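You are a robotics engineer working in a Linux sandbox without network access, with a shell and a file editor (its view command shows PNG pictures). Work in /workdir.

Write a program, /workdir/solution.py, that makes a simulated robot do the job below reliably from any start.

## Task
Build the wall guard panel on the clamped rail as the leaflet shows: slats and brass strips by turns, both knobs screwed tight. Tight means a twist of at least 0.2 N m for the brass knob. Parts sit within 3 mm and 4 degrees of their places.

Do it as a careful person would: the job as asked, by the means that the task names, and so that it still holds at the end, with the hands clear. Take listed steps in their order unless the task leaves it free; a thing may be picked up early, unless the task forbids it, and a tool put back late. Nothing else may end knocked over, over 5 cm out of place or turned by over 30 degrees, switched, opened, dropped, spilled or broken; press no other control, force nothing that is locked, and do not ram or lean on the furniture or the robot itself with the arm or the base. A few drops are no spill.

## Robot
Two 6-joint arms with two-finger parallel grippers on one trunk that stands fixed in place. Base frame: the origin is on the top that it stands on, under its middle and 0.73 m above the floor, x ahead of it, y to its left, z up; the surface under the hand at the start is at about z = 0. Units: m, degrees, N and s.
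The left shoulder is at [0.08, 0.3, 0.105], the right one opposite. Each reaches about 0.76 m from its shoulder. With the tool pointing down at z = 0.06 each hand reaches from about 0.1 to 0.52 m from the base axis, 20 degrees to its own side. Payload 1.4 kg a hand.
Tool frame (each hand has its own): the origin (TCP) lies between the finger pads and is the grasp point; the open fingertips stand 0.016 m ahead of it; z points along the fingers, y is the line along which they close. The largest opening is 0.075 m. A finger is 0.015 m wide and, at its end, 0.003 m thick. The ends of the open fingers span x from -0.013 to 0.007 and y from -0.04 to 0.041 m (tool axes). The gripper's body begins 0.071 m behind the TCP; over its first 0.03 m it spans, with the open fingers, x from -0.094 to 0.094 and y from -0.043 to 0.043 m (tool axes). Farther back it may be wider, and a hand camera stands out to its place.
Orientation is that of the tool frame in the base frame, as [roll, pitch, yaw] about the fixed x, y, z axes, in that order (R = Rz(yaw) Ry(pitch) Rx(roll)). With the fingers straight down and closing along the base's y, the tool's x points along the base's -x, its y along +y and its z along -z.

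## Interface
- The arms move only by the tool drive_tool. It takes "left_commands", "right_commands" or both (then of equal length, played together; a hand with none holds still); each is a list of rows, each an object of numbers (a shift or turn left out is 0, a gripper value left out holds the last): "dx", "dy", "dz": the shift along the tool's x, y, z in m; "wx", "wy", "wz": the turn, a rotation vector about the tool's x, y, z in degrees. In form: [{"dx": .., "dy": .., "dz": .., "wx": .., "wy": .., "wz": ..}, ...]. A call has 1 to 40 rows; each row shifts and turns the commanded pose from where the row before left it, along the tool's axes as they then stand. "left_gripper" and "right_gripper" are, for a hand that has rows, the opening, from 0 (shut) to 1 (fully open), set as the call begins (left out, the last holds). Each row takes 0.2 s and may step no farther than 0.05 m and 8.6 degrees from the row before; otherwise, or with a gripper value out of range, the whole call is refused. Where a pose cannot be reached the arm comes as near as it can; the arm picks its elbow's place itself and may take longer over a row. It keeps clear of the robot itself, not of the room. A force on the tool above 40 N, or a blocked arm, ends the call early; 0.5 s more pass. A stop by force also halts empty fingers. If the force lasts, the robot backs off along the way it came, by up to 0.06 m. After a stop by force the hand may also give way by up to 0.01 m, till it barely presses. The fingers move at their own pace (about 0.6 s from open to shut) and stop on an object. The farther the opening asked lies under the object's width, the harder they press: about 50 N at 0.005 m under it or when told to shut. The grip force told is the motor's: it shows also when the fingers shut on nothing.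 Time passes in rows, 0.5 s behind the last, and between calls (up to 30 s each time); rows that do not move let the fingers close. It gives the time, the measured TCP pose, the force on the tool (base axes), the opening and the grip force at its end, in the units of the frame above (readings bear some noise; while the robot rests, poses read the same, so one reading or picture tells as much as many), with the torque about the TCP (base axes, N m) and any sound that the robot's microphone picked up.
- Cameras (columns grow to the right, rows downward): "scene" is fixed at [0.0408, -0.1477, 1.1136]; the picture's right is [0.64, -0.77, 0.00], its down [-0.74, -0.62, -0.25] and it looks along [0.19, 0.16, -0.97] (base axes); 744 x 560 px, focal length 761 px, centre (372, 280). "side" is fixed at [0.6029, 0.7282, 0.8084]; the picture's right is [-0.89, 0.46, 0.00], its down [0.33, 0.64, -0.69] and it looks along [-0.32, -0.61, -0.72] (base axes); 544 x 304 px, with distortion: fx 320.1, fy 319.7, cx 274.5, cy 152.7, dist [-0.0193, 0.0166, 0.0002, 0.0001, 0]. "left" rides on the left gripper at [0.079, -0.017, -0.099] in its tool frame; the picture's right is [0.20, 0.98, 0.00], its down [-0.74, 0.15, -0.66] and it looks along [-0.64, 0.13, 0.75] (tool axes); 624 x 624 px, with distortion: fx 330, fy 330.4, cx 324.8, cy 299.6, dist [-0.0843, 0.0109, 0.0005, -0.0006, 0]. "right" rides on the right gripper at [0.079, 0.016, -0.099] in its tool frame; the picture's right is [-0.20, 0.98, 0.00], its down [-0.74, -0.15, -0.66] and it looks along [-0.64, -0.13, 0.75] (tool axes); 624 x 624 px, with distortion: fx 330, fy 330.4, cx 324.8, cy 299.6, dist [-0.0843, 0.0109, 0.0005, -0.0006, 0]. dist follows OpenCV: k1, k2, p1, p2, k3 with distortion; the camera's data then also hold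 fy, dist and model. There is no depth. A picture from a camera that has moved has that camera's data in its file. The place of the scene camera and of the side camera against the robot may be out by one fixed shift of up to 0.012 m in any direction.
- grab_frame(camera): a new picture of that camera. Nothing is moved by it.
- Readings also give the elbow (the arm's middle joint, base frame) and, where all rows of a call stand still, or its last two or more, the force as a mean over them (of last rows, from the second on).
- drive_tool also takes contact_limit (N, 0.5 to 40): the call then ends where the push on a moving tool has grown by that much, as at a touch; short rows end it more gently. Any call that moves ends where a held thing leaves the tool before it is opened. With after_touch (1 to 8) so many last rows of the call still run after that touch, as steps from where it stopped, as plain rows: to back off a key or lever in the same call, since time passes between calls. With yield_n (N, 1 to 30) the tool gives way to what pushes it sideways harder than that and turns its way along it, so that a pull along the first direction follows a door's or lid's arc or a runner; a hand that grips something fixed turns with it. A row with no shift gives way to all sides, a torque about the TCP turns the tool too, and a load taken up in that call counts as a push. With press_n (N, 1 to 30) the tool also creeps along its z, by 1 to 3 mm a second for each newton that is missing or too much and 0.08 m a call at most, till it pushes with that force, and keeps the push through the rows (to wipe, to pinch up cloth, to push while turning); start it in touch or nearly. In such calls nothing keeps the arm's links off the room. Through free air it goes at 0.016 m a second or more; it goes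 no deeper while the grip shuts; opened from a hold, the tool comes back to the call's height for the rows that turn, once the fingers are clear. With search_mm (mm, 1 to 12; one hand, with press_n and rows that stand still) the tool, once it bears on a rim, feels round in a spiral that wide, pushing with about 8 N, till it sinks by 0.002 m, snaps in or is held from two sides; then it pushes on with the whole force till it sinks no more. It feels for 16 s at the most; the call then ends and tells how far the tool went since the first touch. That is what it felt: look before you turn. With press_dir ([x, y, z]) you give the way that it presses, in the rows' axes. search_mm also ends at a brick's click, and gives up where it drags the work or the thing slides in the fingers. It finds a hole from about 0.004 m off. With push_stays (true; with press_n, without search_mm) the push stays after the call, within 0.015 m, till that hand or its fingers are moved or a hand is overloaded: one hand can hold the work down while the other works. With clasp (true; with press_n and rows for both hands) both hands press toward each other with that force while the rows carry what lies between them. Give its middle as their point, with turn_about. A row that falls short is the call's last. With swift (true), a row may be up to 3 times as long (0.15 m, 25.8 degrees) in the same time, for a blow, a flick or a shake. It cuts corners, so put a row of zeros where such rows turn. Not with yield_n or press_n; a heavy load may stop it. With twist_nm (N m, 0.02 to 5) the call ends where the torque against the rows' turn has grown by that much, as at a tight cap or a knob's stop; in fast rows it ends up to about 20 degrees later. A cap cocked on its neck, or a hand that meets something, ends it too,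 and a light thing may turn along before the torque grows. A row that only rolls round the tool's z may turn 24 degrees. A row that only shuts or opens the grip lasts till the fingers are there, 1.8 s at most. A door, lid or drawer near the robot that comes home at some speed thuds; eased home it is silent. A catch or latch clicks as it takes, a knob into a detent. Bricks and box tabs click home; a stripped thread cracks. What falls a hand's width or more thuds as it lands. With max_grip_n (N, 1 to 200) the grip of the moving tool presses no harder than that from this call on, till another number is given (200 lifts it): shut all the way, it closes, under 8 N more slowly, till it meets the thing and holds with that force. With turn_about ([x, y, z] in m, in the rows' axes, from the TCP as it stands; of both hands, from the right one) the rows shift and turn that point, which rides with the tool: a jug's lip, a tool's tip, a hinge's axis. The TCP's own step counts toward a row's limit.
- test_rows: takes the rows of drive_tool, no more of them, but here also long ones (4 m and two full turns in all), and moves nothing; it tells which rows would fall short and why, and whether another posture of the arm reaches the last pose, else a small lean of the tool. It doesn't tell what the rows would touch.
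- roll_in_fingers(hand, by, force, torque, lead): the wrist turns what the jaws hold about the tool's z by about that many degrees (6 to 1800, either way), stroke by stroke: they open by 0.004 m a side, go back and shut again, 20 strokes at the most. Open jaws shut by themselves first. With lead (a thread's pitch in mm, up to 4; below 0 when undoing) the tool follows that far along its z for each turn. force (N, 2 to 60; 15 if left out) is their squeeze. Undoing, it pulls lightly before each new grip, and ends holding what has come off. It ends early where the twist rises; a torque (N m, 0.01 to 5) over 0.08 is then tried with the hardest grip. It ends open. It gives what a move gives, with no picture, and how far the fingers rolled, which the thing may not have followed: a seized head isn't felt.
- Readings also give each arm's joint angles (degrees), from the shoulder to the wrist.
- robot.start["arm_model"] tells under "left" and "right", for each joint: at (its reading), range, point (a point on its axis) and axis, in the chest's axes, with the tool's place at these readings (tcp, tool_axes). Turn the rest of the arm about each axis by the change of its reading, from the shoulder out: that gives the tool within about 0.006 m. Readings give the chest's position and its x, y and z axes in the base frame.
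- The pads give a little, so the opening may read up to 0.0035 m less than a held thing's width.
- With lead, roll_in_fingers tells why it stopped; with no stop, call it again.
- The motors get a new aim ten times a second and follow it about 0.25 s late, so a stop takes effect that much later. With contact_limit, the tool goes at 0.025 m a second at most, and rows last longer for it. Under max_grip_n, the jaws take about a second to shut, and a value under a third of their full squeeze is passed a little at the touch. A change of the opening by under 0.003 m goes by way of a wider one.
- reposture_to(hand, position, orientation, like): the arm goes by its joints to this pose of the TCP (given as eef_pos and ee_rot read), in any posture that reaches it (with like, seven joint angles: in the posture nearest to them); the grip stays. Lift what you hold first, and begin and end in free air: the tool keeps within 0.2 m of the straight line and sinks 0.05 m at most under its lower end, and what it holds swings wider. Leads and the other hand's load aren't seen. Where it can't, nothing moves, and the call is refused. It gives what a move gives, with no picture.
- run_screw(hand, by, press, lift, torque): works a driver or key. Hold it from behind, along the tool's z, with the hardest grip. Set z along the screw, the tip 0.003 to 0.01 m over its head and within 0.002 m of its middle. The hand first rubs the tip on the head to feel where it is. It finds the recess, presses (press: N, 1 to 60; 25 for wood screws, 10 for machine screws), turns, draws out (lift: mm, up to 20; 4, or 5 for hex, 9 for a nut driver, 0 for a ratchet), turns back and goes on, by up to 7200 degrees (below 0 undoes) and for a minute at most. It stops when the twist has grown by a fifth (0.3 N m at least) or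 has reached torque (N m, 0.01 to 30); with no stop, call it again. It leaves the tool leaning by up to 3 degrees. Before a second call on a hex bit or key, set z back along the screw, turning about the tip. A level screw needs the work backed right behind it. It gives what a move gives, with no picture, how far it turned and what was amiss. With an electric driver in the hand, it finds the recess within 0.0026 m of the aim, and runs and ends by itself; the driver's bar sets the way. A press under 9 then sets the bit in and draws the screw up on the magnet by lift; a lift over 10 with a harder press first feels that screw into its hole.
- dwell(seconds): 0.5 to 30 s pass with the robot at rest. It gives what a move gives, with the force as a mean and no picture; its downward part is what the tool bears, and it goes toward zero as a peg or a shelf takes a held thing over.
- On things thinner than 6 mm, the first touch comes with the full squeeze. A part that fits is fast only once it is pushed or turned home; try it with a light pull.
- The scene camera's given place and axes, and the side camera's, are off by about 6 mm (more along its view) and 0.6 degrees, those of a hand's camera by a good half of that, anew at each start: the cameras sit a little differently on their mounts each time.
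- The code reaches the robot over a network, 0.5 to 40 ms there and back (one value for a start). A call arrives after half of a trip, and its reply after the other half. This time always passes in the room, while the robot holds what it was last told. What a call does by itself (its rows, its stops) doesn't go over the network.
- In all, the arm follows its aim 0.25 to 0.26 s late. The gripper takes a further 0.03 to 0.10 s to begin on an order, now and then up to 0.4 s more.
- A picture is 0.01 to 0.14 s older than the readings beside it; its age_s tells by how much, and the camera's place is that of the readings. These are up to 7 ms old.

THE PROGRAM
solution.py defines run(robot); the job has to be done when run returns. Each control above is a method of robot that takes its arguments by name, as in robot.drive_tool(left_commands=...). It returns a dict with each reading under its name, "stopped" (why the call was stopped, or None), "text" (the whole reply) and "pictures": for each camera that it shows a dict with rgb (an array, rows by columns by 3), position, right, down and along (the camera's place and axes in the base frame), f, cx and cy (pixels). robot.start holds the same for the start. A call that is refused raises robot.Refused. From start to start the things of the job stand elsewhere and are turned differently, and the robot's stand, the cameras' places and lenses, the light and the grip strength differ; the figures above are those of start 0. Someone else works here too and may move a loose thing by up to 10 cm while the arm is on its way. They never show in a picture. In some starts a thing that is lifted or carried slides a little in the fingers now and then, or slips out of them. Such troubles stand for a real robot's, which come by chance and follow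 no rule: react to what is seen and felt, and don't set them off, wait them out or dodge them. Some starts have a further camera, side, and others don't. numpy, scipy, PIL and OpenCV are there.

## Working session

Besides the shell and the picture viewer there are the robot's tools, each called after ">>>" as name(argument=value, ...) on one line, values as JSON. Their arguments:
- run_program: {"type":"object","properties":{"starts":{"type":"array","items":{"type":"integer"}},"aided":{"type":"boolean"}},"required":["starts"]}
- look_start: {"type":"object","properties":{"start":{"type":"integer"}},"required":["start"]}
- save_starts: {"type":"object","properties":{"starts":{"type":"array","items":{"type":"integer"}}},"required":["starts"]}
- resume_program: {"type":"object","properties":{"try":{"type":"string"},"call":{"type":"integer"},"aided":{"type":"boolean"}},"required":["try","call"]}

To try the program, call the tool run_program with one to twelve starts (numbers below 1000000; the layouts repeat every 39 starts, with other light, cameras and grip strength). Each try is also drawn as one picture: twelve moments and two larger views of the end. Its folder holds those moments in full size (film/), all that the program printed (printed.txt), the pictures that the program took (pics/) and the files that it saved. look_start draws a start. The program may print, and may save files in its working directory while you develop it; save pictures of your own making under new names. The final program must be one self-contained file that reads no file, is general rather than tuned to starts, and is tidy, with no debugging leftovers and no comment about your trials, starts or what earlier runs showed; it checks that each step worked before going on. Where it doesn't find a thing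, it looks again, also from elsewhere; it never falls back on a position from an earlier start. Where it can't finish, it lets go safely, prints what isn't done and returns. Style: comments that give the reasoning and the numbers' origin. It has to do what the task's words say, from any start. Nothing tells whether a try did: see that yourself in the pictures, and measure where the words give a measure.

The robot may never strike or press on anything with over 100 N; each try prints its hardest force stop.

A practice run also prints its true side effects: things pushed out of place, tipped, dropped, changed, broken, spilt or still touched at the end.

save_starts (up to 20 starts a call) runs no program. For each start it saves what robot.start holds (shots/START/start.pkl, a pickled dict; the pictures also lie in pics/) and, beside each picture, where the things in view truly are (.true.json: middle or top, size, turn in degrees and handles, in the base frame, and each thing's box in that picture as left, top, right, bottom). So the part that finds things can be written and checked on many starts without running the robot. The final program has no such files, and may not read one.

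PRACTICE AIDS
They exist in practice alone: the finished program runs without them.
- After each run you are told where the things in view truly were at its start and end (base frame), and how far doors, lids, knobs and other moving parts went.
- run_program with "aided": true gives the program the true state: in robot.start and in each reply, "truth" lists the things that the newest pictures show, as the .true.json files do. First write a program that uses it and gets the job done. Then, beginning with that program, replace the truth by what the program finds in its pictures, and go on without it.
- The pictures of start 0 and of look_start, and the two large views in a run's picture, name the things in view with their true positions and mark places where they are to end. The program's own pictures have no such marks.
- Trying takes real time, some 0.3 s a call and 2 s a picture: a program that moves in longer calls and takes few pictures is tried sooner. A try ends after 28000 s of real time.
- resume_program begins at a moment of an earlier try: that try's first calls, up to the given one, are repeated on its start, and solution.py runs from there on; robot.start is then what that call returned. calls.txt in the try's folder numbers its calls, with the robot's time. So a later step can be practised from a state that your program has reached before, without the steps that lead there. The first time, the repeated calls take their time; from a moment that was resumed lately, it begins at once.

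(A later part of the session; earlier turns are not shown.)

```bash
cd /workdir; cat src/60_bench.py src/65_choose.py src/70_job.py
```

```text
# ------------------------------------------------------------------------- looking and travelling

# Postures (degrees, for the left arm) that keep the whole arm above the tallest thing on the bench, even
# with 9 degrees of error in the wrist. The survey turns every joint widely, as the calibration needs.
LIFTED, PARKED = (0, 18, 58, 80, 0, 0), (0, -45, 100, 80, 0, 0)
SURVEY = [(-21, -41, 101, 81, 11, -19), (-15, -45, 109, 80, 23, -79), (10, -30, 83, 78, 1, -105),
          (8, -18, 71, 79, -8, -95), (-4, 29, 58, 78, 51, -89), (-48, 10, 65, 81, 11, -94),
          (-43, -10, 89, 70, -39, -90), (-6, -14, 110, 14, 56, 110), (-47, -5, 84, 81, -22, 93),
          (-41, -11, 104, 82, -56, 107), (-24, -33, 115, 74, -52, 63)]


def sightlines(eyes, points):
    """What a look from each eye tells about each point: the inverse covariance of its position. Across
    the line of sight it is good to about 0.4 mm and a pixel, along it not at all."""
    lines = points - eyes[..., None, :]
    error = 0.4 * MM + norm(lines) / 330
    return (np.eye(3) - unit(lines)[..., None] * unit(lines)[..., None, :]) / error[..., None, None] ** 2


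class Bench:
    """The robot and what it knows of the things before it."""

    def __init__(self, robot):
        self.robot = robot
        self.arms = [Arm(robot, name) for name in ('left', 'right')]
        self.fixed = [Camera(name, picture) for name, picture in robot.start['pictures'].items()
                      if name not in ('left', 'right')]
        self.jig, self.furniture, self.parts = None, [], []

    def other(self, arm):
        return self.arms[arm is self.arms[0]]

    def visible(self):
        return [self.jig] + self.parts

    def loose(self, kind=None):
        return [part for part in self.parts if kind in (None, part.kind) and not part.built]

    def missing(self):
        """How many parts of which kinds have no known place."""
        counts = {kind: count - sum(part.kind is kind for part in self.parts) for kind, count in KIT.items()}
        return {kind: count for kind, count in counts.items() if count > 0}

    def obstacles(self, but=None):
        return [body for body in self.visible() + self.furniture if body is not but]

    def space(self, arm, but=None):
        other = self.other(arm)
        held = [] if other.load is None else [carry(other.tool() @ other.hold, ball_chain(other.load.kind))]
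        return Space(arm, self.obstacles(but or arm.load), np.concatenate([bulky(other.balls())] + held))

    def picture(self, camera):
        picture = self.robot.grab_frame(camera=camera.name)['pictures'][camera.name]
        for arm in self.arms:
            if arm.camera is camera:
                arm.locate(camera_pose(picture) @ inv(camera.seat))
        view = View(camera, picture)
        view.postures = [(arm.q, arm.opening) for arm in self.arms]
        self.mask(view)
        return view

    def mask(self, view):
        view.hide(np.concatenate([MAST_BALLS] + [arm.balls(*posture)[SEEN_BY_ITSELF if arm.camera is view.camera else slice(None)]
                                                 for arm, posture in zip(self.arms, view.postures)]))

    def survey(self):
        """Pictures of the whole bench from all cameras. The arms begin and end parked."""
        views = [self.picture(camera) for camera in self.fixed]
        for arm in self.arms:
            for posture in map(arm.mirror, SURVEY + [PARKED]):
                if self.jig is None:
                    arm.follow([posture], 0.25)
                elif self.space(arm).clearance(posture, arm.opening) > 0.01:
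                    with suppress(NoWay):
                        self.travel(arm, posture)
                views.append(self.picture(arm.camera))
        return views

    def begin(self):
        """Finds the rail, the errors of arms and cameras, and the parts."""
        for arm in self.arms:
            arm.follow([arm.mirror(LIFTED), arm.mirror(PARKED)], 0.2)
        views = self.survey()
        self.jig = jig = find_jig(views[:len(self.fixed)])
        for camera in self.fixed + [arm.camera for arm in self.arms]:
            aim_roughly([view for view in views if view.camera is camera], jig)
        for reaches in ((10, 6), (5, 3)):
            align(views, {jig: spread([1e-5, 1e-5, 3 * DEG], [0.02, 0.02, 1e-5])}, [jig], reaches)
            learn(views)
            for view in views:
                self.mask(view)
        self.furnish()
        self.search(views)
        # With the parts as further landmarks, the calibration gets its final form.
        for reaches in ((5, 3), (3,)):
            left_over = align(views, {part: part.doubt(2 * MM, 2 * MM) for part in self.parts}, self.visible(), reaches, [jig])
            learn(views, left_over if len(reaches) == 1 else None)

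    def furnish(self):
        """The leaflet leans back from a line 115 mm behind the rail."""
        T = self.jig.T
        self.furniture = [Body(TABLE, T), Body(ROOM, T), Body(LEAFLET, T @ shift(0.115) @ spin('y', 35 * DEG))]

    def placed(self, views):
        """The views, aligned with all that is known."""
        if views:
            align(views, {}, self.visible(), (5, 3), self.visible())
        return views

    def look_again(self, hints=()):
        """Surveys the bench anew, and searches for the parts that are no longer where they were."""
        for arm in self.arms:
            self.park(arm)
        views = self.placed(self.survey())
        gone = [part for part in self.loose() if not settle(views, part, self.visible(), [part.T])]
        note('again', *[(part.kind.name, part.detail) for part in gone], '|', *[part.detail for part in self.loose()])
        self.parts = [part for part in self.parts if part not in gone]
        self.search(views, list(hints) + gone)

    def search(self, views, hints=()):
        """Looks for the missing parts, first at the hinted places. While that leaves some, it takes more pictures."""
        for looks_left in (2, 1, 0):
            for hint in hints:
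                part = Body(hint.kind, hint.T)
                if part.kind in self.missing() and settle(views, part, self.visible() + [part], [part.T]):
                    self.parts.append(part)
            found, doubtful = find_parts(views, self.jig, self.visible(), self.missing()) if self.missing() else ([], [])
            self.parts += found
            note('found', len(self.parts), *[(p.kind.name, (p.T[:3, 3] * 1000).round().tolist(), p.all, p.detail) for p in found], len(doubtful))
            if not self.missing() or not looks_left:
                return
            spots = apply(self.jig.T, RANDOM.uniform([-0.3, -0.42, 0.01], [0.12, 0.42, 0.01], (12, 3)))
            for body in doubtful + [hint for hint in hints if hint.kind in self.missing()]:
                spots = np.r_[spots, apply(body.T, body.kind.corners)]
            views += self.placed(self.look_closer(spots))

    def look_closer(self, spots):
        """Some pictures of these spots from new directions. The hands stay above any part that is not known."""
        views = []
        for arm in self.arms:
            known = np.eye(3) / 0.01 ** 2
            for _ in range(3):
                try:
                    self.go_to_any(arm, self.vantages(arm, spots, known, floor=0.17))
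                except NoWay:
                    break
                views.append(view := self.picture(arm.camera))
                known = known + sightlines(view.T[:3, 3], spots) * view.shows(apply(inv(view.T), spots))[1][:, None, None]
            self.park(arm)
        return views

    def park(self, arm):
        self.go_to_any(arm, [arm.mirror(PARKED)] * 2)

    def travel(self, arm, goal):
        """Takes the arm, with its load, around all things to this posture."""
        carried = np.zeros((0, 4)) if arm.load is None else carry(arm.hold, ball_chain(arm.load.kind))
        way = self.space(arm).way(goal, arm.opening, carried)
        if way is None:
            raise NoWay(f'the {arm.name} arm finds no free way')
        for posture in way:
            arm.follow([posture], 0.22 if arm.load is None else 0.15)
        if arm.load is not None:
            arm.load.T = arm.tool() @ arm.hold

    def vantages(self, arm, points, known, busy=np.zeros((0, 4)), screens=np.zeros((0, 4)), floor=0.0):
        """Postures from which the arm's camera adds most to what is known (inverse covariances) of these points,
        the best first. The arm keeps off the busy balls and its fingertips above the floor; the screens are
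        balls that hide things."""
        view = arm.camera.blank_view(arm.hand(np.eye(4), arm.opening)[:-10])
        seat = arm.camera.true_seat(arm.camera.errors)
        q = random_postures(12000)
        q = np.r_[[arm.q], np.clip(arm.q + RANDOM.normal(0, 12 * DEG, (500, 6)), q.min(0), q.max(0)), q]
        eyes = arm.tool(q) @ seat
        seen = apply(inv(eyes), points)
        shown = view.shows(seen)[1] & (norm(seen) > 0.09) & (norm(seen[..., :2]) < 0.8 * seen[..., 2])
        useful = shown.any(1) & (eyes[:, 2, 3] > floor + 0.08) & (arm.tool(q)[:, 2, 3] > floor + 0.03)
        q, eyes, shown = q[useful], eyes[useful, :3, 3], shown[useful]

        def worth():
            gain = np.linalg.slogdet(known + sightlines(eyes, points) * shown[..., None, None])[1] - np.linalg.slogdet(known)[1]
            return np.sqrt(np.maximum(gain, 0)).mean(1) * (1 - 0.03 * norm(q - arm.q))

        best = np.argsort(-worth())[:400]
        space = self.space(arm)
        best = best[Space(arm, space.bodies, np.r_[space.balls, busy]).clearance(q[best], arm.opening) > 0.02][:120]
        q, eyes, shown = q[best], eyes[best], shown[best]
        lines = eyes[:, None] - points
        steps = np.linspace(0.025, norm(lines), 25)[..., None]
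        rays = np.concatenate([points + steps * unit(lines), np.full_like(steps, 2 * MM)], -1)
        shown &= gaps_around(rays, self.obstacles(self.other(arm).load), screens).min(0) > 0
        return q[np.argsort(-worth())]

    def go_to_any(self, arm, postures):
        """Travels to the first of the postures that there is a way to."""
        for posture in postures[:4]:
            with suppress(NoWay):
                if np.abs(posture - arm.q).max() > 0.5 * DEG:
                    self.travel(arm, posture)
                return
        raise NoWay(f'the {arm.name} arm finds no free way')

    def measure(self, part, doubt, views):
        """Aligns the part with these pictures, searching more widely if at first they do not agree with it.
        Returns whether they show it; if not, its pose stays as it was."""
        bodies, start = self.visible(), part.T
        marks = [body for body in bodies if body is not part]
        for widely in (False, True):
            if widely:
                edges = [Edges(view, [part], bodies) for view in views]
                part.T = nudge(start, climb(lambda draws, blur: sum(e.likeness(nudge(start, draws) @ inv(start), blur) for e in edges),
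                                            9 * doubt, np.geomspace(9, 2.5, 10), 400))
            align(views, {part: doubt}, bodies, (12, 7, 4, 3), marks)
            if agreement(views, part, bodies) > 0.66:
                return True
            note('wide', part.detail, offset(part.T, start), views)
            part.T = start
        return False


# ------------------------------------------------------------------------------ choosing a move

class Tactics(Bench):
    """Decides which part goes where next, by which arm."""

    def planners(self, part, bodies=None):
        return [Planner(Space(arm, bodies or self.obstacles(part)), part.kind) for arm in self.arms]

    def pinned(self, part):
        """Whether another loose part lies on it."""
        middle = apply(part.T, ball_chain(part.kind)[:, :3])
        above = np.concatenate([middle + [0, 0, part.kind.half.min() + lift] for lift in (0.005, 0.015, 0.03)])
        return any(other.distance(above).min() < 0 for other in self.loose() if other is not part)

    def put_aside(self, part, bound=25.0):
        """A plan to set the part down where it is in nobody's way, even with the panel finished."""
        later = self.planners(part, self.obstacles(part) + [Body(PANEL, self.jig.T)])
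        return staging_plan(part, self.jig, [planner.takers(part.T) for planner in self.planners(part)],
                            [planner.holders() for planner in later], bound)

    def rescue(self):
        """A plan to move a part away that the growing panel would hem in, or None."""
        panel = Body(PANEL, self.jig.T)
        for part in self.loose():
            if part.kind is not STILE and panel.distance(apply(part.T, ball_chain(part.kind)[:, :3])).min() < 0.09:
                later = self.planners(part, [self.jig, panel] + self.furniture + [k for k in self.loose(KNOB) if k is not part])
                if min(planner.takers(part.T)[2].min(initial=np.inf) for planner in later) > 5.5 and not self.pinned(part):
                    if plan := self.put_aside(part):
                        return plan
        return None

    def choose(self, kind, routes):
        """The best next move towards putting a part of this kind in, on one of routes(arm), or None."""
        parts, best = [part for part in self.loose(kind) if not self.pinned(part)], None
        # One that hangs in its guides comes first, and can only go on as it is turned.
        for part in self.loose(kind):
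            for planner in self.planners(part):
                if ways := [route for route in routes(planner.arm) if route.guides(part.T)]:
                    parts, best = [part], planner.plan(part, ways, best.cost if best else 25.0) or best
        if best:
            return best
        for part in parts:
            for planner in self.planners(part):
                best = planner.plan(part, routes(planner.arm), best.cost if best else 14.0) or best
        # Handling a part twice has its own risks, so it has to save something.
        if best is None or best.cost > 9 and not best.part.staged:
            bound = best.cost - 1 if best else 25.0
            placers = [Planner(Space(arm, [body for body in self.obstacles() if body not in parts]), kind).placers(routes(arm))
                       for arm in self.arms]
            for part in parts:
                planners = self.planners(part)
                plan = staging_plan(part, self.jig, [planner.takers(part.T) for planner in planners],
                                    [(planner, *found[1:]) for planner, found in zip(planners, placers)], bound)
                best, bound = (plan, plan.cost) if plan else (best, bound)
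        return best or self.clear_way(kind, routes)

    def clear_way(self, kind, routes):
        """A plan to put aside the loose part that is nearest to the wanted ones or to their place, or None."""
        needed = np.concatenate([apply(T, ball_chain(kind)[:, :3]) for T in
                                 [part.T for part in self.loose(kind)] + [routes(self.arms[0])[0].poses[-1]]])
        others = [part for part in self.loose() if part.kind is not kind and not part.staged and not self.pinned(part)]
        for part in sorted(others, key=lambda part: part.distance(needed).min())[:4]:
            if plan := self.put_aside(part):
                return plan
        return None


# ------------------------------------------------------------------------------- handling a part

PAD_GIVE = 0.85 * MM        # what the opening reads less than the width of a gripped part


class Hands(Tactics):
    """Carries out a plan."""

    def post_observer(self, plan):
        """Puts the idle arm where it is out of the way and sees the part as it goes in."""
        arm, route = plan.arm, plan.route
        points = apply(route.poses[0], route.marks)
        hover = arm.solve(route.poses[0] @ plan.grasp)
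        eye = (arm.tool(hover) @ arm.camera.seat)[:3, 3]
        known = np.diag(np.array([4, 4, 1.5]) ** -2.0) / MM ** 2 + 0.1 * sightlines(eye, points)
        busy = np.concatenate([bulky(arm.balls(plan.postures(), plan.opening))[:, ::2].reshape(-1, 4),
                               carry(np.r_[route.poses, [plan.part.T]], ball_chain(plan.part.kind)).reshape(-1, 4)])
        observer = self.other(arm)
        self.go_to_any(observer, self.vantages(observer, points, known, busy, arm.balls(hover, plan.width)))

    def take(self, plan):
        """Checks from just above that the part is still there, and grips it. Returns whether it holds it."""
        arm, part = plan.arm, plan.part
        arm.grip(plan.opening)
        self.travel(arm, plan.postures()[0])
        before = part.T
        views = [self.picture(arm.camera)]
        seen = self.measure(part, spread([0.3 * DEG, 0.3 * DEG, 1.5 * DEG], [2 * MM, 2 * MM, 0.5 * MM]), views)
        note('take', plan, part.detail, offset(part.T, before), views)
        if not seen or norm(part.T[:3, 3] - before[:3, 3]) > 6 * MM:
            raise Setback(f'the {part.kind.name} is not where it was')
        learn(views)
        poses = pick_poses(part.T @ plan.grasp)
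        arm.glide(poses[:2])
        arm.home_in(poses[2], MM, 1.5 * MM)
        arm.grip(0)
        note('grip', arm)
        arm.load, arm.hold, plan.origin = part, inv(arm.tool()) @ part.T, part.T
        width = arm.opening + PAD_GIVE
        if abs(width - plan.width) < (MM if part.kind is STRIP else 3 * MM):
            return True
        self.let_go(arm, max(width, plan.width))
        if part.kind is not STRIP or abs(width + plan.width - 2 * STRIP.half[1:].sum()) > MM:
            raise Setback(f'the fingers do not find the {part.kind.name}')
        part.T = part.T @ spin('x', 90 * DEG)       # it lies on its other face
        return False

    def bring(self, arm, T):
        """Takes the load to the pose T by way of a roomier place; if need be, the other arm steps aside."""
        tool, carried = T @ inv(arm.hold), carry(arm.hold, ball_chain(arm.load.kind))
        ways = [arm.solve(np.r_[[start], between(start, tool)]) for start in
                shift([0, -0.025, -0.035, 0, 0], 0, [0.03, 0.025, 0, 0.012, 0]) @ tool]
        gaps = [(self.space(arm).clearance(way, arm.opening, carried), way[0]) for way in ways if leeway(way).min() > 0]
        goals = [goal for gap, goal in sorted(gaps, key=lambda pair: -pair[0][0]) if gap.min() > min(gap[-1] - MM, 3 * MM)]
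        try:
            self.go_to_any(arm, goals)
        except NoWay:
            observer, post = self.other(arm), self.other(arm).q
            self.park(observer)
            self.go_to_any(arm, goals)
            self.travel(observer, post)
        arm.glide([tool])

    def measure_load(self, arm):
        """Finds how the part sits in the fingers, from the hand's own camera and the others."""
        views = [self.picture(camera) for camera in (arm.camera, self.other(arm).camera, self.fixed[0])]
        part, tool = arm.load, arm.tool()
        part.T = before = tool @ arm.hold
        # Between the pads it can slide, and turn about the line of closing, far more than anything else.
        to_part = linalg.block_diag(tool[:3, :3], tool[:3, :3])
        to_part[3:, :3] = np.cross(tool[:3, :3].T, part.T[:3, 3] - tool[:3, 3]).T
        doubt = to_part @ spread(np.array([1, 4, 1]) * DEG, np.array([4, 1.5, 4]) * MM) @ to_part.T
        seen = self.measure(part, doubt, views)
        note('load', arm, part.detail, offset(part.T, before), views)
        if not seen:
            raise Setback(f'the {part.kind.name} is not seen in the fingers')
        arm.hold = inv(tool) @ part.T

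    def line_up(self, arm, T, marks):
        """Measures and corrects until the marks of the held part are where the pose T puts them."""
        for _ in range(4):
            self.measure_load(arm)
            miss = apply(arm.load.T, marks) - apply(T, marks)
            arm.home_in(T @ inv(arm.hold), 0.6 * MM, 2.5 * MM, apply(arm.hold, marks))
            note('lined', apply(arm.tool() @ arm.hold, marks) - apply(T, marks), 'from', miss)
            if norm(miss * [1, 1, 0.5]).max() < 3 * MM:
                return

    def enter(self, arm, route, aside):
        """Takes the part through the route's gates, aiming so far aside. The wrist is soft, so a mark that
        misses its hole just stays up on the rim. Returns whether all went in."""
        start, poses = 0, shift(*aside) @ route.poses
        for number, gate in enumerate(route.gates):
            self.line_up(arm, poses[start], route.marks[number:])
            for T in poses[start + 1:gate + 1]:
                note('entry', arm.glide([T @ inv(arm.hold)], 0.02, free=False), arm)
            self.measure_load(arm)
            miss = route.miss(arm.load.T, gate)[:None if gate == route.gates[-1] else 1]
            note('in', miss)
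            if norm(miss[:, :2]).max() > 4.5 * MM or miss[:, 2].max() > 6 * MM:
                return False
            start = gate
        return True

    def lower(self, arm, plan):
        """Takes the part down its guides, in steps that grow while it follows. Where it hangs, it is lifted a
        little and tried a bit to one side, since the wrist is too soft to slide it under load. Returns
        whether it is far enough down to be let go."""
        route = plan.route

        def height(number):
            return route.miss(arm.tool() @ arm.hold, number)[:, 2].max()

        if arm.load.kind is STILE:
            arm.grip(0, 7)      # held lightly, it can swivel in the fingers instead of wedging on the rod
        stride, stalls, lever = 0.012, 0, max(arm.load.kind.half[0], 0.04)
        while stalls < 7 and (left := height(plan.last)) > (7 if stalls else 3) * MM:
            aside = RANDOM.uniform(-2.5, 2.5, 6) * MM * [0, 0, 1 / lever, 1, 1, 0] * (stalls > 0)
            heights = [left + 2 * MM] * (stalls > 0) + [max(left - stride, -2 * MM)]
            lag = arm.glide(shift(z=heights) @ nudge(route.poses[plan.last], aside) @ inv(arm.hold), 0.04, free=False)
            note('down', lag, arm, height(plan.last) / MM + 0.04, stalls)
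            follows = left - height(plan.last) > 0.3 * min(stride, left)
            stride, stalls = (min(1.6 * stride, 0.03), 0) if follows else (0.012, stalls + 1)
        return stalls < 7 or height(route.gates[-1]) < -4 * MM

    def insert(self, arm, plan):
        """Tries until the part goes in, each time a little more beside the aim, in case that is off."""
        route = plan.route
        for attempt in range(7):
            if self.enter(arm, route, RANDOM.normal(0, 0.25 * MM * attempt, 2)) and self.lower(arm, plan):
                return
            arm.grip(0)
            arm.glide([route.poses[0] @ inv(arm.hold)], 0.03, free=False)
        raise Setback(f'the {arm.load.kind.name} does not go in')

    def set_down(self, arm, T):
        arm.home_in(shift(z=5 * MM) @ T @ inv(arm.hold), 1.5 * MM, 3 * MM)
        note('set', arm.glide([T @ inv(arm.hold)], 0.02, free=False), arm)

    def let_go(self, arm, width):
        """Opens the fingers as far as there is room, and draws the hand away, straight back or straight up."""
        tool, space = arm.tool(), self.space(arm)
        openings = width + np.array([10, 7, 3.5]) * MM
        arm.grip(openings[np.argmax(np.minimum(space.clearance(np.tile(arm.q, (3, 1)), openings), MM))])
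        arm.load = None
        ends = [tool @ shift(z=-0.05), shift(z=max(0.04, 0.195 - tool[2, 3])) @ tool, shift(z=0.03) @ tool]
        ways = [arm.solve(between(tool, end)) for end in ends]
        gaps = [self.space(arm).clearance(way, arm.opening) if leeway(way).min() > 0 else -np.ones(1) for way in ways]
        arm.glide([ends[np.argmax([2 * gap.min() + gap[-1] for gap in gaps])]], 0.06)

    def release(self, plan):
        """Lets go, and looks whether the part is at the end of its route or has stayed higher up."""
        arm, part, route = plan.arm, plan.part, plan.route
        places = [route.poses[-1], arm.tool() @ arm.hold]
        part.T, part.staged = places[0], True
        self.let_go(arm, plan.width)
        views = [self.picture(camera) for camera in (arm.camera, self.other(arm).camera)]
        for part.T in places:
            seen = self.measure(part, part.doubt(2 * MM, 2 * MM), views)
            note('seat', arm, part.detail, offset(part.T, route.poses[-1]), views)
            if seen:
                return
        raise Setback(f'the {part.kind.name} is not seen where it was put')

    def carry_out(self, plan):
        arm, part, route = plan.arm, plan.part, plan.route
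        self.post_observer(plan)
        if not self.take(plan):
            return
        if route.guides(part.T):
            self.lower(arm, plan)
        else:
            arm.glide(pick_poses(arm.tool())[3:])
            self.bring(arm, route.poses[0])
            if route.builds:
                self.insert(arm, plan)
            else:
                self.measure_load(arm)
                self.set_down(arm, route.poses[-1])
        self.release(plan)

    def free_hand(self, plan):
        """After a setback: puts the part back where it came from, unless it is in its guides or has slipped out."""
        arm = plan.arm
        arm.grip(0)
        if arm.opening > plan.width / 2 and not plan.route.guides(arm.tool() @ arm.hold):
            with suppress(NoWay):
                arm.glide([shift(z=0.015) @ arm.tool()], 0.03, free=False)
            self.bring(arm, shift(z=0.045) @ plan.origin)
            self.set_down(arm, plan.origin)
        plan.part.T = plan.origin
        self.let_go(arm, plan.width)


# -------------------------------------------------------------------------------------- the job

class Job(Hands):
    """The steps of the leaflet."""

    plan = None

    def built(self, *kinds):
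        return [part for part in self.parts if part.built and part.kind in kinds]

    def next_step(self):
        """The kind of part that is due, and routes(arm), its ways in; None when the panel is finished."""
        def on_free_rods(kind, routes):
            taken = [np.sign((inv(self.jig.T) @ part.T)[1, 3]) for part in self.built(kind)]
            return kind, lambda arm: [route for side in (1, -1) if side not in taken for route in routes(self.jig, side)]

        bars = self.built(SLAT, STRIP)
        if len(self.built(STILE)) < KIT[STILE]:
            return on_free_rods(STILE, stile_routes)
        if len(bars) < KIT[SLAT] + KIT[STRIP]:
            kind, height = (SLAT, STRIP)[len(bars) % 2], FOOT + sum(2 * bar.kind.half[2] for bar in bars)
            return kind, lambda arm: bar_routes(self.jig, kind, height, arm.side)
        if not self.built(RAIL):
            return RAIL, lambda arm: rail_routes(self.jig, arm.side)
        if len(self.built(KNOB)) < KIT[KNOB]:
            return on_free_rods(KNOB, knob_routes)
        return None

    def advance(self, kind, routes):
        """Ticks the step off if its part is seen in its place; else makes the next move towards that."""
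        for part in self.loose(kind):
            if any(route.seats(part.T) for route in routes(self.arms[0])):
                part.built = True
                if kind is STILE and self.missing():        # a stile that lay on its side may have hidden something
                    self.look_again()
                return
        if not self.loose(kind):
            raise Setback(f'no {kind.name} is found')
        self.plan = (None if self.built(SLAT) else self.rescue()) or self.choose(kind, routes)
        if self.plan is None:
            raise Setback(f'there is no way to put a {kind.name} in')
        self.carry_out(self.plan)

    def recover(self):
        """Gets back to empty hands and to knowing where everything is. A part that slipped may be in its place."""
        if self.plan and self.plan.arm.load:
            self.free_hand(self.plan)
        self.look_again([Body(self.plan.part.kind, self.plan.route.poses[-1])] if self.plan else [])
```

```bash
cd /workdir; cat dev/rec.py dev/note.py dev/x2.py dev/lab.py build.py tmp/p1.py; tail -50 tmp/p1a.txt
```

```text
import pickle as _pk, time as _tm
class Recorder:
    """dev only: logs every call (without the pixels)"""
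    def __init__(s,robot):
        s._r=robot; s.start=s.first=robot.start; s.Refused=robot.Refused; s.log=[]; s.n=0; s.now=robot.start.get('time',0); s.npic=0
        s.log.append(('start',{},s.strip(robot.start)))
    def strip(s,r): return {k:({c:{a:b for a,b in p.items() if a!='rgb'} for c,p in v.items()} if k=='pictures' else v) for k,v in r.items()}
    def __getattr__(s,name):
        f=getattr(s._r,name)
        def call(**kw):
            r=f(**kw); s.n+=1; s.now=r.get('time',s.now); s.npic+=len(r.get('pictures',{}))
            s.log.append((name,kw,s.strip(r)))
            for k in r:
                if 'reach' in k: print('   !',k,r[k])
            if r['stopped']: print('   STOP',s.n,r['stopped'])
            for l in r['text'].split('\n'):
                if 'sound' in l or 'heard' in l: print('   SOUND',s.n,l)
            return r
        return call
    def save(s): _pk.dump(s.log,open('log.pkl','wb'))
np.set_printoptions(precision=1,suppress=True,linewidth=220); cv2.setNumThreads(1)
JOB=None; _N=[0]
def _f(d): return np.r_[d[:3]/DEG,d[3:]/MM]
def _describe(p):
    T=p.part.T@p.grasp; U=p.route.poses[p.last]@p.grasp; L=2 if p.part.kind is KNOB else p.part.kind.half.argmax(); c=apply(p.grasp,np.array([[-MM,0,.012]]))[0]
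    return f"{p.part.kind.name} {((p.part.T[:3,3]-JOB.jig.T[:3,3])/MM).round()} {p.arm.name[0]}{p.cost:.1f}(t{np.arccos(-T[2,2])/DEG:.0f}/{np.arccos(-U[2,2])/DEG:.0f} u{abs(c[L])/MM:.0f} w{p.width/MM:.0f} fall{(p.route.poses[p.last]-p.route.poses[-1])[2,3]/MM:.0f})"
def note(tag,*a):
    if JOB is None: return
    o=[]; r=JOB.robot
    for x in a:
        if isinstance(x,Plan): o.append(_describe(x))
        elif isinstance(x,Arm): o.append(f"{x.name[0]} w{x.opening/MM:.1f} g{x.reply[x.name+'_grasp_force']:.0f} F{np.array(x.reply[x.name+'_wrist_force'])}")
        elif isinstance(x,list) and x and isinstance(x[0],View):
            ims=[]
            for v in x:
                im=(255*(v.rgb[...,::-1]/255.)**0.7).astype('u1').copy(); B=JOB.visible(); e=Edges(v,B,B); pl,w=e.candidates(3); ok=(w*np.exp(-.5*pl**2)).max(1,initial=0)>.1
                for p,k in zip(e.pixels.round().astype(int),ok): im[p[1],p[0]]=(0,255,0) if k else (255,0,255)
                ims.append(cv2.copyMakeBorder(im[:624,:800],0,624-min(624,len(im)),0,0,0)); o.append(f"{v.camera.name[0]}{norm(offset(v.T,v.expected)[3:])/MM:.1f}")
            cv2.imwrite(f'n{r.n:04d}_{tag}.jpg',np.hstack(ims),[cv2.IMWRITE_JPEG_QUALITY,92])
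        elif isinstance(x,np.ndarray): o.append(str(_f(x) if x.shape==(6,) else (x/MM).ravel()))
        elif isinstance(x,float): o.append(f'{x:.2f}' if abs(x)>.03 else f'{x/MM:.1f}mm')
        else: o.append(str(x))
    print(f'{r.n:4d} {r.now:4.0f}s {tag:5s}',' '.join(o),flush=True)
def snapshot(job):
    """dev only: the job's knowledge, so that resume_program can go on from this call"""
    S=dict(jig=job.jig.T,parts=[(p.kind.name,p.T,p.built,p.staged) for p in job.parts],cams={c.name:(c.errors,c.doubt) for c in job.fixed+[a.camera for a in job.arms]},
        arms=[(a.aim,a.droop,a.drag,a.camera.seat) for a in job.arms],start=job.robot.first,n=job.robot.n)
    _pk.dump(S,open(f'snap{job.robot.n}.pkl','wb')); print('SNAP',job.robot.n)
def restore(robot,path):
    global JOB
    S=_pk.load(open(path,'rb')); now=robot.start; robot.start=robot.first=S['start']; robot.n=S['n']
    JOB=job=Job(robot); K={k.name:k for k in KIT}
    job.jig=Body(JIG,S['jig']); job.furnish()
    for n,T,b,st in S['parts']: p=Body(K[n],T); p.built,p.staged=b,st; job.parts.append(p)
    for c in job.fixed+[a.camera for a in job.arms]: c.errors,c.doubt=S['cams'][c.name]
    for a,(aim,droop,drag,seat) in zip(job.arms,S['arms']): a.aim,a.droop,a.drag,a.camera.seat=aim,droop,drag,seat; a.read(robot.dwell(seconds=.5))
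    return job
class _Tee:
    """dev only: everything goes to notes.txt, only lines in capitals or of the program itself to the reply"""
    def __init__(s):
        import sys
        s.out=sys.stdout; s.f=open('notes.txt','w'); s.buf=''
    def write(s,t):
        s.f.write(t); s.f.flush(); s.buf+=t
        while '\n' in s.buf:
            l,s.buf=s.buf.split('\n',1)
            if not (l[:4].strip().isdigit() or l.startswith('SNAP') or 'SOUND' in l): s.out.write(l[:200]+'\n')
    def flush(s): s.out.flush()
def drive_job(job,robot,stop=lambda step:False,limit=8):
    upset=False; setbacks=0
    for _ in range(90):
        try:
            if upset: job.recover(); upset=False; snapshot(job)
            step=job.next_step()
            if step is None or stop(step): break
            job.advance(*step); snapshot(job); robot.save()
        except Setback as e:
            print('SETBACK',robot.n,e); upset=True; setbacks+=1; robot.save()
            if setbacks>limit: break
def run(robot):
    global JOB
    import sys,resource
    sys.stdout=_Tee()
    robot=Recorder(robot); JOB=job=Job(robot)
    try:
        job.begin(); snapshot(job)
        if int(os.getcwd().split('start')[-1]) in SHORT:
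            drive_job(job,robot,lambda step:step[0] is SLAT)
            for _ in range(3):
                if not job.built(RAIL): job.advance(RAIL,lambda arm:rail_routes(job.jig,arm.side)); snapshot(job)
        else: drive_job(job,robot,lambda step:step[0] is KNOB)
    except Setback as e: print('SETBACK',e)
    finally: robot.save(); print('END',robot.n,robot.now,robot.npic,round(_tm.process_time()),resource.getrusage(0).ru_maxrss//1000,'MB'); sys.stdout=sys.stdout.out
SHORT=(19,4)
import os; os.environ['OMP_NUM_THREADS']=os.environ['OPENBLAS_NUM_THREADS']='1'
import sys; sys.path.insert(0,'/workdir/dev')
from sol import *
import sol,pickle,glob,json,time
cv2.setNumThreads(1)
np.set_printoptions(precision=2,suppress=True,linewidth=200)
FX={int(k):v for k,v in json.load(open('/workdir/dev/fx.json')).items()}
def load(run):
    run=glob.glob('/workdir/runs/'+run)[0]
    log=pickle.load(open(run+'/log.pkl','rb')); fs=sorted(glob.glob(run+'/pics/*.png'),key=lambda f:int(os.path.basename(f).split('_')[0]))
    for c,p in log[0][2]['pictures'].items(): p['file']=run+f'/pics/000_{c}.png'
    fs=[f for f in fs if '/000_' not in f]
    for n,kw,r in log[1:]:
        for c,p in r.get('pictures',{}).items(): p['file']=fs.pop(0); assert c in p['file']
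    return log
def rgb(p): p=dict(p); p['rgb']=np.ascontiguousarray(cv2.imread(p['file'])[...,::-1]); return p
def truth(start):
    T={}
    for f in sorted(glob.glob(f'/workdir/shots/{start%39}/pics/*.true.json')):
        for t in json.load(open(f))['things']: T[(t['name'],tuple(t['centre']))]=t
    return list(T.values())
KINDS={'grooved stile':STILE,'teak slat':SLAT,'brass strip':STRIP,'top rail':RAIL,'brass knob':KNOB}
def tbodies(start):
    return [Body(KINDS[t['name']],shift(*t['centre'])@spin('z',t['yaw']*DEG)@spin('x',t['tilt']*DEG if t['tilt']==90 else 0)) for t in truth(start) if t['name'] in KINDS and (t['tilt']<30 or t['tilt']==90)]
def show(v,bodies=(),balls=None,k=1.5,world=None):
    im=cv2.resize((255*(v.rgb[...,::-1]/255.)**0.65).astype('u1'),None,fx=k,fy=k,interpolation=cv2.INTER_CUBIC)
    if len(bodies):
        e=Edges(v,list(bodies),world or list(bodies)); pl,w=e.candidates(3); ok=(w*np.exp(-.5*pl**2)).max(1)>.1
        for p,o in zip(e.pixels,ok): cv2.circle(im,tuple(int(a) for a in((p+.5)*k-.5)*8),8,(0,255,0) if o else (255,0,255),-1,cv2.LINE_AA,3)
    if balls is not None:
        m=cv2.resize((v.robot_depth<9).astype('u1'),None,fx=4*k,fy=4*k,interpolation=cv2.INTER_NEAREST)
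        cv2.drawContours(im,cv2.findContours(m,cv2.RETR_LIST,cv2.CHAIN_APPROX_NONE)[0],-1,(0,255,255),1)
    return im
def sheet(ims,cols,f='/workdir/tmp/a.png'):
    h=max(i.shape[0] for i in ims);w=max(i.shape[1] for i in ims); ims=[np.pad(i,((0,h-i.shape[0]),(0,w-i.shape[1]),(0,0))) for i in ims]
    ims+=[0*ims[0]]*(-len(ims)%cols); cv2.imwrite(f,np.vstack([np.hstack(ims[i:i+cols]) for i in range(0,len(ims),cols)]))
def survey_views(run):
    log=load(run)
    class R: start=log[0][2]
    arms={n:Arm(R,n) for n in('left','right')}; cams={n:a.camera for n,a in arms.items()}
    for c,p in R.start['pictures'].items(): cams.setdefault(c,Camera(c,p))
    V=[]
    for n,kw,r in log[1:]:
        if 'time' in r:
            for a in arms.values(): a.read(r)
        for c,p in r.get('pictures',{}).items():
            v=View(cams[c],rgb(p)); v.state={n:(a.q,a.opening) for n,a in arms.items()}; V.append(v)
    def rehide():
        for v in V:
            for n,a in arms.items(): a.q,a.opening=v.state[n]
            v.hide(np.concatenate([a.balls()[slice(ARM_COUNT,-10) if n==v.camera.name else slice(None)] for n,a in arms.items()]+[MAST_BALLS]))
    rehide()
    return arms,V,rehide
def calibrated(s):
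    arms,V,rehide=survey_views(f'007_start{s}'); V=V[:24]
    Ts,J,err=pickle.load(open(f'/workdir/tmp/cal{s}.pkl','rb'))
    for v,T in zip(V,Ts): v.camera.errors=err[v.camera.name]; v.predict(); v.T=T
    rehide(); return arms,V,Body(JIG,J),rehide
def zoom(v,P,bodies,world=None,r=60,k=4,gam=.65):
    c=v.pixel(apply(inv(v.T),np.array([P]))[0]).round().astype(int); M=np.array([[k,0,-(c[0]-r)*k+(k-1)/2],[0,k,-(c[1]-r)*k+(k-1)/2]],float)
    im=cv2.warpAffine((255*(v.rgb[...,::-1]/255.)**gam).astype('u1'),M,(2*r*k,2*r*k),flags=cv2.INTER_CUBIC)
    if len(bodies):
        e=Edges(v,list(bodies),world or list(bodies),spacing=3)
        for p in e.pixels: cv2.circle(im,tuple(int(a) for a in (M@[*p,1])*8),7,(255,0,0),-1,cv2.LINE_AA,3)
    return im
def nearest(V,P,n):
    d=[norm(v.T[:3,3]-P)/v.focal[0] if v.shows(apply(inv(v.T),np.array([P])+[[0,0,0],[.01,0,0],[0,.01,0],[-.01,-.01,0]]))[1].all() else 9 for v in V]
    return [V[i] for i in np.argsort(d)[:n]]
def world(s):
    """arms (uncalibrated), jig, room, parts of layout s from the truth"""
    st=pickle.load(open(f'/workdir/shots/{s}/start.pkl','rb'))
    class R: start=st
    arms=[Arm(R,n) for n in('left','right')]; jig=Body(JIG,shift(*FX[s]))
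    room=[Body(TABLE,jig.T),Body(ROOM,jig.T),Body(LEAFLET,jig.T@shift(.115)@spin('y',35*DEG))]
    f=f'/workdir/tmp/parts{s}.pkl'
    if os.path.exists(f):
        G=shift(*FX[s])@inv(pickle.load(open(f'/workdir/tmp/cal{s}.pkl','rb'))[1]); K={k.name:k for k in KIT}
        P=[Body(K[n],G@T) for n,T in pickle.load(open(f,'rb'))]; B=tbodies(s)
        P=[next((b for b in B if b.kind is p.kind and norm(b.T[:3,3]-p.T[:3,3])<.01),p) if p.kind is not STILE else p for p in P]
    else: P=tbodies(s)
    return arms,jig,room,P
def describe(p):
    if p is None: return '--'
    T=p.part.T@p.grasp; U=p.route.poses[p.last]@p.grasp; L=2 if p.part.kind is KNOB else p.part.kind.half.argmax(); c=apply(p.grasp,np.array([[-MM,0,.012]]))[0]
    return f"{p.arm.name[0]}{p.cost:.1f}(t{np.arccos(-T[2,2])/DEG:.0f}/{np.arccos(-U[2,2])/DEG:.0f} u{abs(c[L])/MM:.0f} w{p.width/MM:.0f}"+(f" fall{(p.route.poses[p.last]-p.route.poses[-1])[2,3]/MM:.0f}" if p.last<len(p.route.poses)-1 else '')+')'
def state(run,snap,call):
    """job as of snapshot, arms as read at the given call"""
    d=glob.glob('/workdir/runs/'+run)[0]; S=pickle.load(open(f'{d}/snap{snap}.pkl','rb')); log=pickle.load(open(d+'/log.pkl','rb'))
    class R: start=S['start']
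    job=Job(R); K={k.name:k for k in KIT}; job.jig=Body(JIG,S['jig']); job.furnish()
    for n,T,b,st in S['parts']: p=Body(K[n],T); p.built,p.staged=b,st; job.parts.append(p)
    for c in job.fixed+[a.camera for a in job.arms]: c.errors,c.doubt=S['cams'][c.name]
    for a,(aim,droop,drag,seat) in zip(job.arms,S['arms']): a.aim,a.droop,a.drag,a.camera.seat=aim,droop,drag,seat
    for n,kw,r in log[:call+1]:
        if 'time' in r and 'left_eef_pos' in r:
            for a in job.arms: a.read(r)
    return job,log
def picture(job,f):
    p=json.load(open(f[:-4]+'.json')); p['rgb']=np.ascontiguousarray(cv2.imread(f)[...,::-1]); name=f[:-4].split('_')[-1]
    v=View({c.name:c for c in job.fixed+[a.camera for a in job.arms]}[name],p); return v
def draw_balls(im,v,B,k=1,col=(0,255,255)):
    c=apply(inv(v.T),B[:,:3]); P=v.pixel(c)
    for p,d,r in zip(P,c,B[:,3]):
        if d[2]>.02 and abs(p).max()<3000: cv2.circle(im,tuple(int(a) for a in (p+.5)*k),int(r/norm(d)*v.focal[0]*k),col,1,cv2.LINE_AA)
    return im
"""python build.py [devmodule]: joins src/*.py into solution.py; with a dev module the dev run() is appended."""
import glob,sys
s=''.join(open(f).read() for f in sorted(glob.glob('/workdir/src/*.py')))
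open('/workdir/dev/sol.py','w').write(s)
if len(sys.argv)>1:
    if sys.argv[1]=='-': sys.exit()
    s="import os; os.environ['OMP_NUM_THREADS']=os.environ['OPENBLAS_NUM_THREADS']='1'\n"+s+'\n\n'+''.join(open(f'/workdir/dev/{m}.py').read() for m in sys.argv[1:])
open('/workdir/solution.py','w').write(s)
import sys; sys.path.insert(0,'/workdir/dev')
from lab import *
for s in map(int,sys.argv[1:]):
    arms,jig,room,P=world(s); t0=time.process_time(); o=[]
    J=Tactics.__new__(Tactics); J.arms,J.jig,J.furniture,J.parts=arms,jig,room,P
    def move(q): q.part.T=q.route.poses[-1]; q.part.staged=True
    def step(k,routes):
        for _ in range(5):
            p=J.choose(k,routes)
            if p is None or p.route.builds: break
            o.append('{'+p.part.kind.name+describe(p)+'}'); move(p)
        else: p=None
        L=J.loose(k)
        o.append(describe(p)+('' if p else f'[{k.name} '+' '.join(str(((b.T[:3,3]-jig.T[:3,3])/MM).round()) for b in L)+']'))
        b=p.part if p else L[0] if L else Body(k,np.eye(4))
        b.T=(p.route if p else routes(arms[0])[0]).poses[-1]; b.built=True
        if b not in P: P.append(b)
        return b
    def early():
        for _ in range(4):
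            q=J.rescue()
            if not q: break
            o.append('{EARLY %s %s '%(q.part.kind.name,((q.part.T[:3,3]-jig.T[:3,3])/MM).round())+describe(q)+'}'); move(q)
    sides=[1,-1]
    for _ in range(2):
        early(); b=step(STILE,lambda a:[r for sd in sides for r in stile_routes(jig,sd)]); sides.remove(np.sign((inv(jig.T)@b.T)[1,3]))
    z=FOOT; early(); o.append('\n   ')
    for k in [SLAT,STRIP]*5:
        step(k,lambda a:bar_routes(jig,k,z,a.side)); z+=2*k.half[2]
    o.append('\n   '); step(RAIL,lambda a:rail_routes(jig,a.side))
    sides=[1,-1]
    for _ in range(2):
        b=step(KNOB,lambda a:[r for sd in sides for r in knob_routes(jig,sd)]); sides.remove(np.sign((inv(jig.T)@b.T)[1,3]))
    print(s,FX[s],' '.join(o),f't{time.process_time()-t0:.0f}',flush=True)
    l2.9(t40/40 u65 w10 fall3) r5.4(t30/30 u53 w10 fall3) l3.4(t40/40 u62 w10) r5.4(t30/30 u53 w10 fall3) l3.6(t40/40 u62 w10) r5.4(t30/30 u57 w10 fall3) l2.6(t40/40 u47 w10 fall3) r3.5(t30/30 u15 w10) l4.9(t0/90 u40 w18 fall9) r3.3(t30/30 u3 w10) 
    r2.7(t35/35 u1 w32) r3.1(t30/30 u1 w26) l3.4(t35/35 u1 w26) t19
23 [0.375, 0.035] {EARLY brass strip [  41. -178.    6.] r5.5(t0/0 u12 w10)} r1.0(t65/65 u2 w36) l1.2(t50/50 u12 w36) 
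    l2.8(t40/40 u65 w10 fall3) l5.8(t30/30 u57 w10) l3.1(t30/30 u55 w10) r6.5(t35/35 u55 w10) l3.1(t30/30 u55 w10) r5.3(t30/30 u57 w10 fall3) l2.7(t30/30 u48 w10 fall3) r3.6(t30/30 u15 w10) l2.6(t30/30 u17 w10) r7.5(t35/35 u52 w10 fall3) 
    l2.7(t35/35 u1 w32) l3.1(t30/30 u1 w26) r6.1(t25/25 u1 w26) t24
24 [0.325, 0.035] {EARLY slat [ -1. 168.   5.] l6.6(t0/0 u40 w18)} l1.0(t65/65 u5 w36) r2.3(t65/65 u2 w36) 
    l2.7(t25/25 u48 w10 fall3) r5.2(t30/30 u53 w10 fall3) l2.7(t25/25 u48 w10 fall3) r5.2(t30/30 u53 w10 fall3) l3.1(t30/30 u55 w10) r5.2(t30/30 u53 w10 fall3) l2.5(t25/25 u32 w10 fall3) r3.5(t30/30 u15 w10) l4.2(t0/90 u0 w18 fall9) r3.2(t25/25 u2 w10) 
    l2.5(t30/30 u1 w32) r3.1(t30/30 u1 w26) l3.4(t35/35 u1 w26) t25
26 [0.375, 0.035] l1.0(t60/60 u2 w36) l1.1(t65/65 u5 w36) 
    l2.8(t40/40 u65 w10 fall3) r5.7(t40/40 u63 w10 fall3) l3.1(t30/30 u55 w10) r6.5(t35/35 u55 w10) l3.2(t30/30 u55 w10) r5.7(t30/30 u45 w10 fall9) l2.6(t40/40 u47 w10 fall3) r3.9(t30/30 u15 w10) l3.1(t35/35 u50 w10) r3.8(t30/30 u15 w10) 
    l2.7(t35/35 u1 w32) l2.8(t30/30 u1 w26) r3.2(t30/30 u1 w26) t19
28 [0.425, -0.115] r1.0(t60/60 u4 w36) {stilel2.3(t70/70 u14 w28)} r1.0(t60/60 u2 w36) 
    r3.6(t40/40 u62 w10) r6.1(t35/35 u58 w10 fall3) r4.7(t45/45 u62 w10) r6.1(t35/35 u58 w10 fall3) l6.3(t45/45 u41 w10 fall40) r6.7(t35/35 u57 w10) l3.1(t45/45 u42 w10 fall6) r4.6(t50/50 u32 w10 fall6) l3.4(t50/50 u26 w10 fall3) r4.7(t35/35 u3 w10) 
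    r3.8(t40/40 u19 w32) r3.4(t35/35 u1 w26) {knobr7.4(t20/20 u1 w26)} l3.9(t40/40 u1 w26) t21
29 [0.425, -0.015] {stilel1.9(t15/15 u12 w28)} l1.0(t60/60 u2 w36) {stiler1.9(t55/55 u2 w28)} r1.0(t60/60 u2 w36) 
    l4.0(t50/50 u70 w10 fall3) r7.3(t45/45 u62 w10) l4.5(t45/45 u62 w10) r7.3(t45/45 u62 w10) l4.5(t45/45 u62 w10) r6.0(t35/35 u49 w10 fall13) l2.6(t40/40 u47 w10 fall3) r3.9(t35/35 u20 w10 fall3) l3.0(t40/40 u26 w10) r6.5(t40/40 u64 w10 fall3) 
    r3.4(t35/35 u41 w32) r3.3(t30/30 u1 w26) l4.6(t45/45 u1 w26) t30
30 [0.375, 0.035] l1.0(t70/70 u1 w36) r1.6(t85/85 u44 w36) 
    l3.1(t30/30 u55 w10) r6.5(t35/35 u55 w10) l3.1(t30/30 u55 w10) r6.5(t35/35 u55 w10) l3.1(t30/30 u55 w10) r5.4(t30/30 u55 w10 fall6) l3.0(t30/30 u42 w10) r3.6(t30/30 u15 w10) l2.8(t30/30 u34 w10) r3.4(t30/30 u3 w10) 
    l2.7(t35/35 u1 w32) l3.1(t30/30 u1 w26) r3.4(t35/35 u1 w26) t21
34 [0.425, -0.015] l1.6(t75/75 u29 w28) l1.8(t80/80 u43 w28) 
    l4.0(t50/50 u70 w10 fall3) r7.2(t40/40 u62 w10 fall3) l4.5(t45/45 u62 w10) r7.3(t45/45 u62 w10) l4.5(t45/45 u62 w10) r5.9(t35/35 u51 w10 fall9) l2.6(t40/40 u47 w10 fall3) r3.9(t35/35 u20 w10 fall3) r3.5(t50/50 u34 w10 fall3) r5.0(t40/40 u28 w10 fall3) 
    r3.7(t40/40 u11 w32) r3.3(t30/30 u1 w26) l4.6(t45/45 u1 w26) t19
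35 [0.425, -0.015] l1.0(t60/60 u2 w36) {stilel1.9(t40/40 u9 w28)} r1.0(t60/60 u2 w36) 
    l4.0(t50/50 u70 w10 fall3) r5.8(t45/45 u64 w10 fall3) l4.5(t45/45 u62 w10) r7.2(t40/40 u62 w10 fall3) l4.5(t45/45 u62 w10) r5.9(t35/35 u51 w10 fall9) l2.6(t40/40 u47 w10 fall3) r3.9(t35/35 u20 w10 fall3) l2.2(t40/40 u15 w10 fall3) r4.6(t40/40 u16 w10 fall3) 
    r3.4(t35/35 u41 w32) r3.3(t30/30 u1 w26) l3.4(t35/35 u1 w26) t18
36 [0.375, 0.035] l1.0(t60/60 u2 w36) l1.0(t60/60 u6 w28) 
    l3.1(t30/30 u55 w10) r6.5(t35/35 u55 w10) l3.1(t30/30 u55 w10) r6.5(t35/35 u55 w10) l3.1(t30/30 u55 w10) r5.7(t30/30 u45 w10 fall9) l2.7(t30/30 u48 w10 fall3) r3.6(t30/30 u15 w10) l2.6(t30/30 u17 w10) r4.9(t30/30 u21 w10) 
    l2.7(t35/35 u1 w32) l3.1(t30/30 u1 w26) r3.2(t30/30 u1 w26) t24
37 [0.425, -0.015] r1.0(t60/60 u2 w36) {stiler1.9(t5/5 u12 w36)} l1.0(t60/60 u2 w36) 
    l4.0(t50/50 u70 w10 fall3) r7.3(t0/90 u36 w12 fall24) l4.5(t45/45 u62 w10) r7.3(t45/45 u62 w10) l4.5(t45/45 u62 w10) r5.9(t35/35 u51 w10 fall9) l2.6(t40/40 u47 w10 fall3) r3.9(t35/35 u20 w10 fall3) l4.6(t10/90 u17 w18 fall9) r6.0(t20/20 u25 w10) 
    r3.7(t40/40 u11 w32) l3.0(t35/35 u1 w26) r3.3(t30/30 u1 w26) t26
3 [0.425, -0.015] {EARLY knob [ 48. -27.  10.] r5.6(t15/15 u1 w26)} l1.1(t26/80 u1 w36) l1.2(t75/75 u12 w28) 
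    l4.0(t50/50 u70 w10 fall3) r5.8(t45/45 u64 w10 fall3) l4.5(t45/45 u62 w10) r6.2(t20/90 u25 w12 fall9) l4.5(t45/45 u62 w10) r6.0(t35/35 u49 w10 fall13) l2.6(t40/40 u47 w10 fall3) r3.9(t35/35 u20 w10 fall3) l3.0(t40/40 u26 w10) {brass stripr6.5(t0/0 u0 w10)} r3.9(t35/35 u3 w10) 
    r3.7(t40/40 u11 w32) r3.1(t30/30 u1 w26) l3.4(t35/35 u1 w26) t42
4 [0.425, -0.015] l1.4(t12/75 u14 w28) {stiler2.4(t20/20 u4 w28)} l1.0(t60/60 u2 w36) 
    r3.9(t45/45 u70 w10 fall3) r7.3(t45/45 u62 w10) l4.5(t45/45 u62 w10) r7.3(t45/45 u62 w10) l4.5(t45/45 u62 w10) r6.0(t35/35 u49 w10 fall13) l2.6(t40/40 u47 w10 fall3) r3.9(t35/35 u20 w10 fall3) l2.9(t40/40 u18 w10) r3.9(t35/35 u3 w10) 
    r3.7(t40/40 u11 w32) r3.3(t30/30 u1 w26) l3.4(t35/35 u1 w26) t19
7 [0.425, -0.015] r1.0(t60/60 u2 w36) {stilel2.5(t42/35 u12 w36)} l1.0(t60/60 u2 w36) 
    l4.5(t45/45 u62 w10) r7.2(t40/40 u62 w10 fall3) l4.5(t45/45 u62 w10) r7.3(t45/45 u62 w10) l4.2(t0/90 u0 w18 fall9) r5.9(t35/35 u51 w10 fall9) l2.6(t40/40 u47 w10 fall3) r3.9(t35/35 u20 w10 fall3) l2.9(t40/40 u18 w10) r5.8(t40/40 u46 w10 fall3) 
    r3.7(t40/40 u11 w32) l3.0(t35/35 u1 w26) r3.2(t30/30 u1 w26) t23
17 [0.425, -0.065] l1.0(t65/65 u2 w36) {stiler1.9(t55/55 u5 w28)} r1.0(t65/65 u2 w36) 
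    l3.5(t50/50 u65 w10 fall3) r6.1(t35/35 u58 w10 fall3) l4.9(t50/50 u70 w10 fall3) r6.1(t35/35 u58 w10 fall3) l5.5(t40/40 u47 w10 fall32) r6.1(t35/90 u15 w12 fall18) l2.6(t40/40 u47 w10 fall3) r4.1(t35/35 u18 w10 fall6) l2.3(t50/50 u25 w10 fall3) r3.2(t40/40 u9 w10 fall3) 
    r3.9(t35/35 u31 w32) r3.4(t30/30 u1 w26) l3.7(t35/35 u1 w26) t22
21 [0.425, 0.035] l1.0(t60/60 u2 w36) l1.2(t1/85 u14 w36) 
    l2.9(t40/40 u65 w10 fall3) r8.2(t45/45 u62 w10) l3.5(t40/40 u62 w10) r8.2(t45/45 u62 w10) l3.7(t40/40 u62 w10) r5.8(t35/35 u51 w10 fall9) l2.6(t40/40 u47 w10 fall3) r4.1(t40/40 u27 w10 fall3) l2.2(t40/40 u15 w10 fall3) r4.3(t40/40 u10 w10 fall3) 
    l3.9(t40/40 u1 w32) l3.3(t30/30 u1 w26) --[knob ] t14
25 [0.425, 0.035] {stilel1.9(t5/5 u8 w36)} r1.0(t60/60 u2 w36) r1.6(t90/90 u45 w36) 
    l3.6(t40/40 u62 w10) r5.9(t50/50 u68 w10 fall3) l3.7(t40/40 u62 w10) l6.8(t40/40 u62 w10 fall3) l5.5(t40/40 u47 w10 fall32) r5.9(t35/35 u49 w10 fall13) l3.5(t40/40 u50 w10 fall3) r4.1(t40/40 u27 w10 fall3) l3.2(t40/40 u42 w10) r4.3(t40/40 u10 w10 fall3) 
    l3.2(t30/30 u1 w32) l3.1(t35/35 u1 w26) r3.2(t35/35 u1 w26) t27
```

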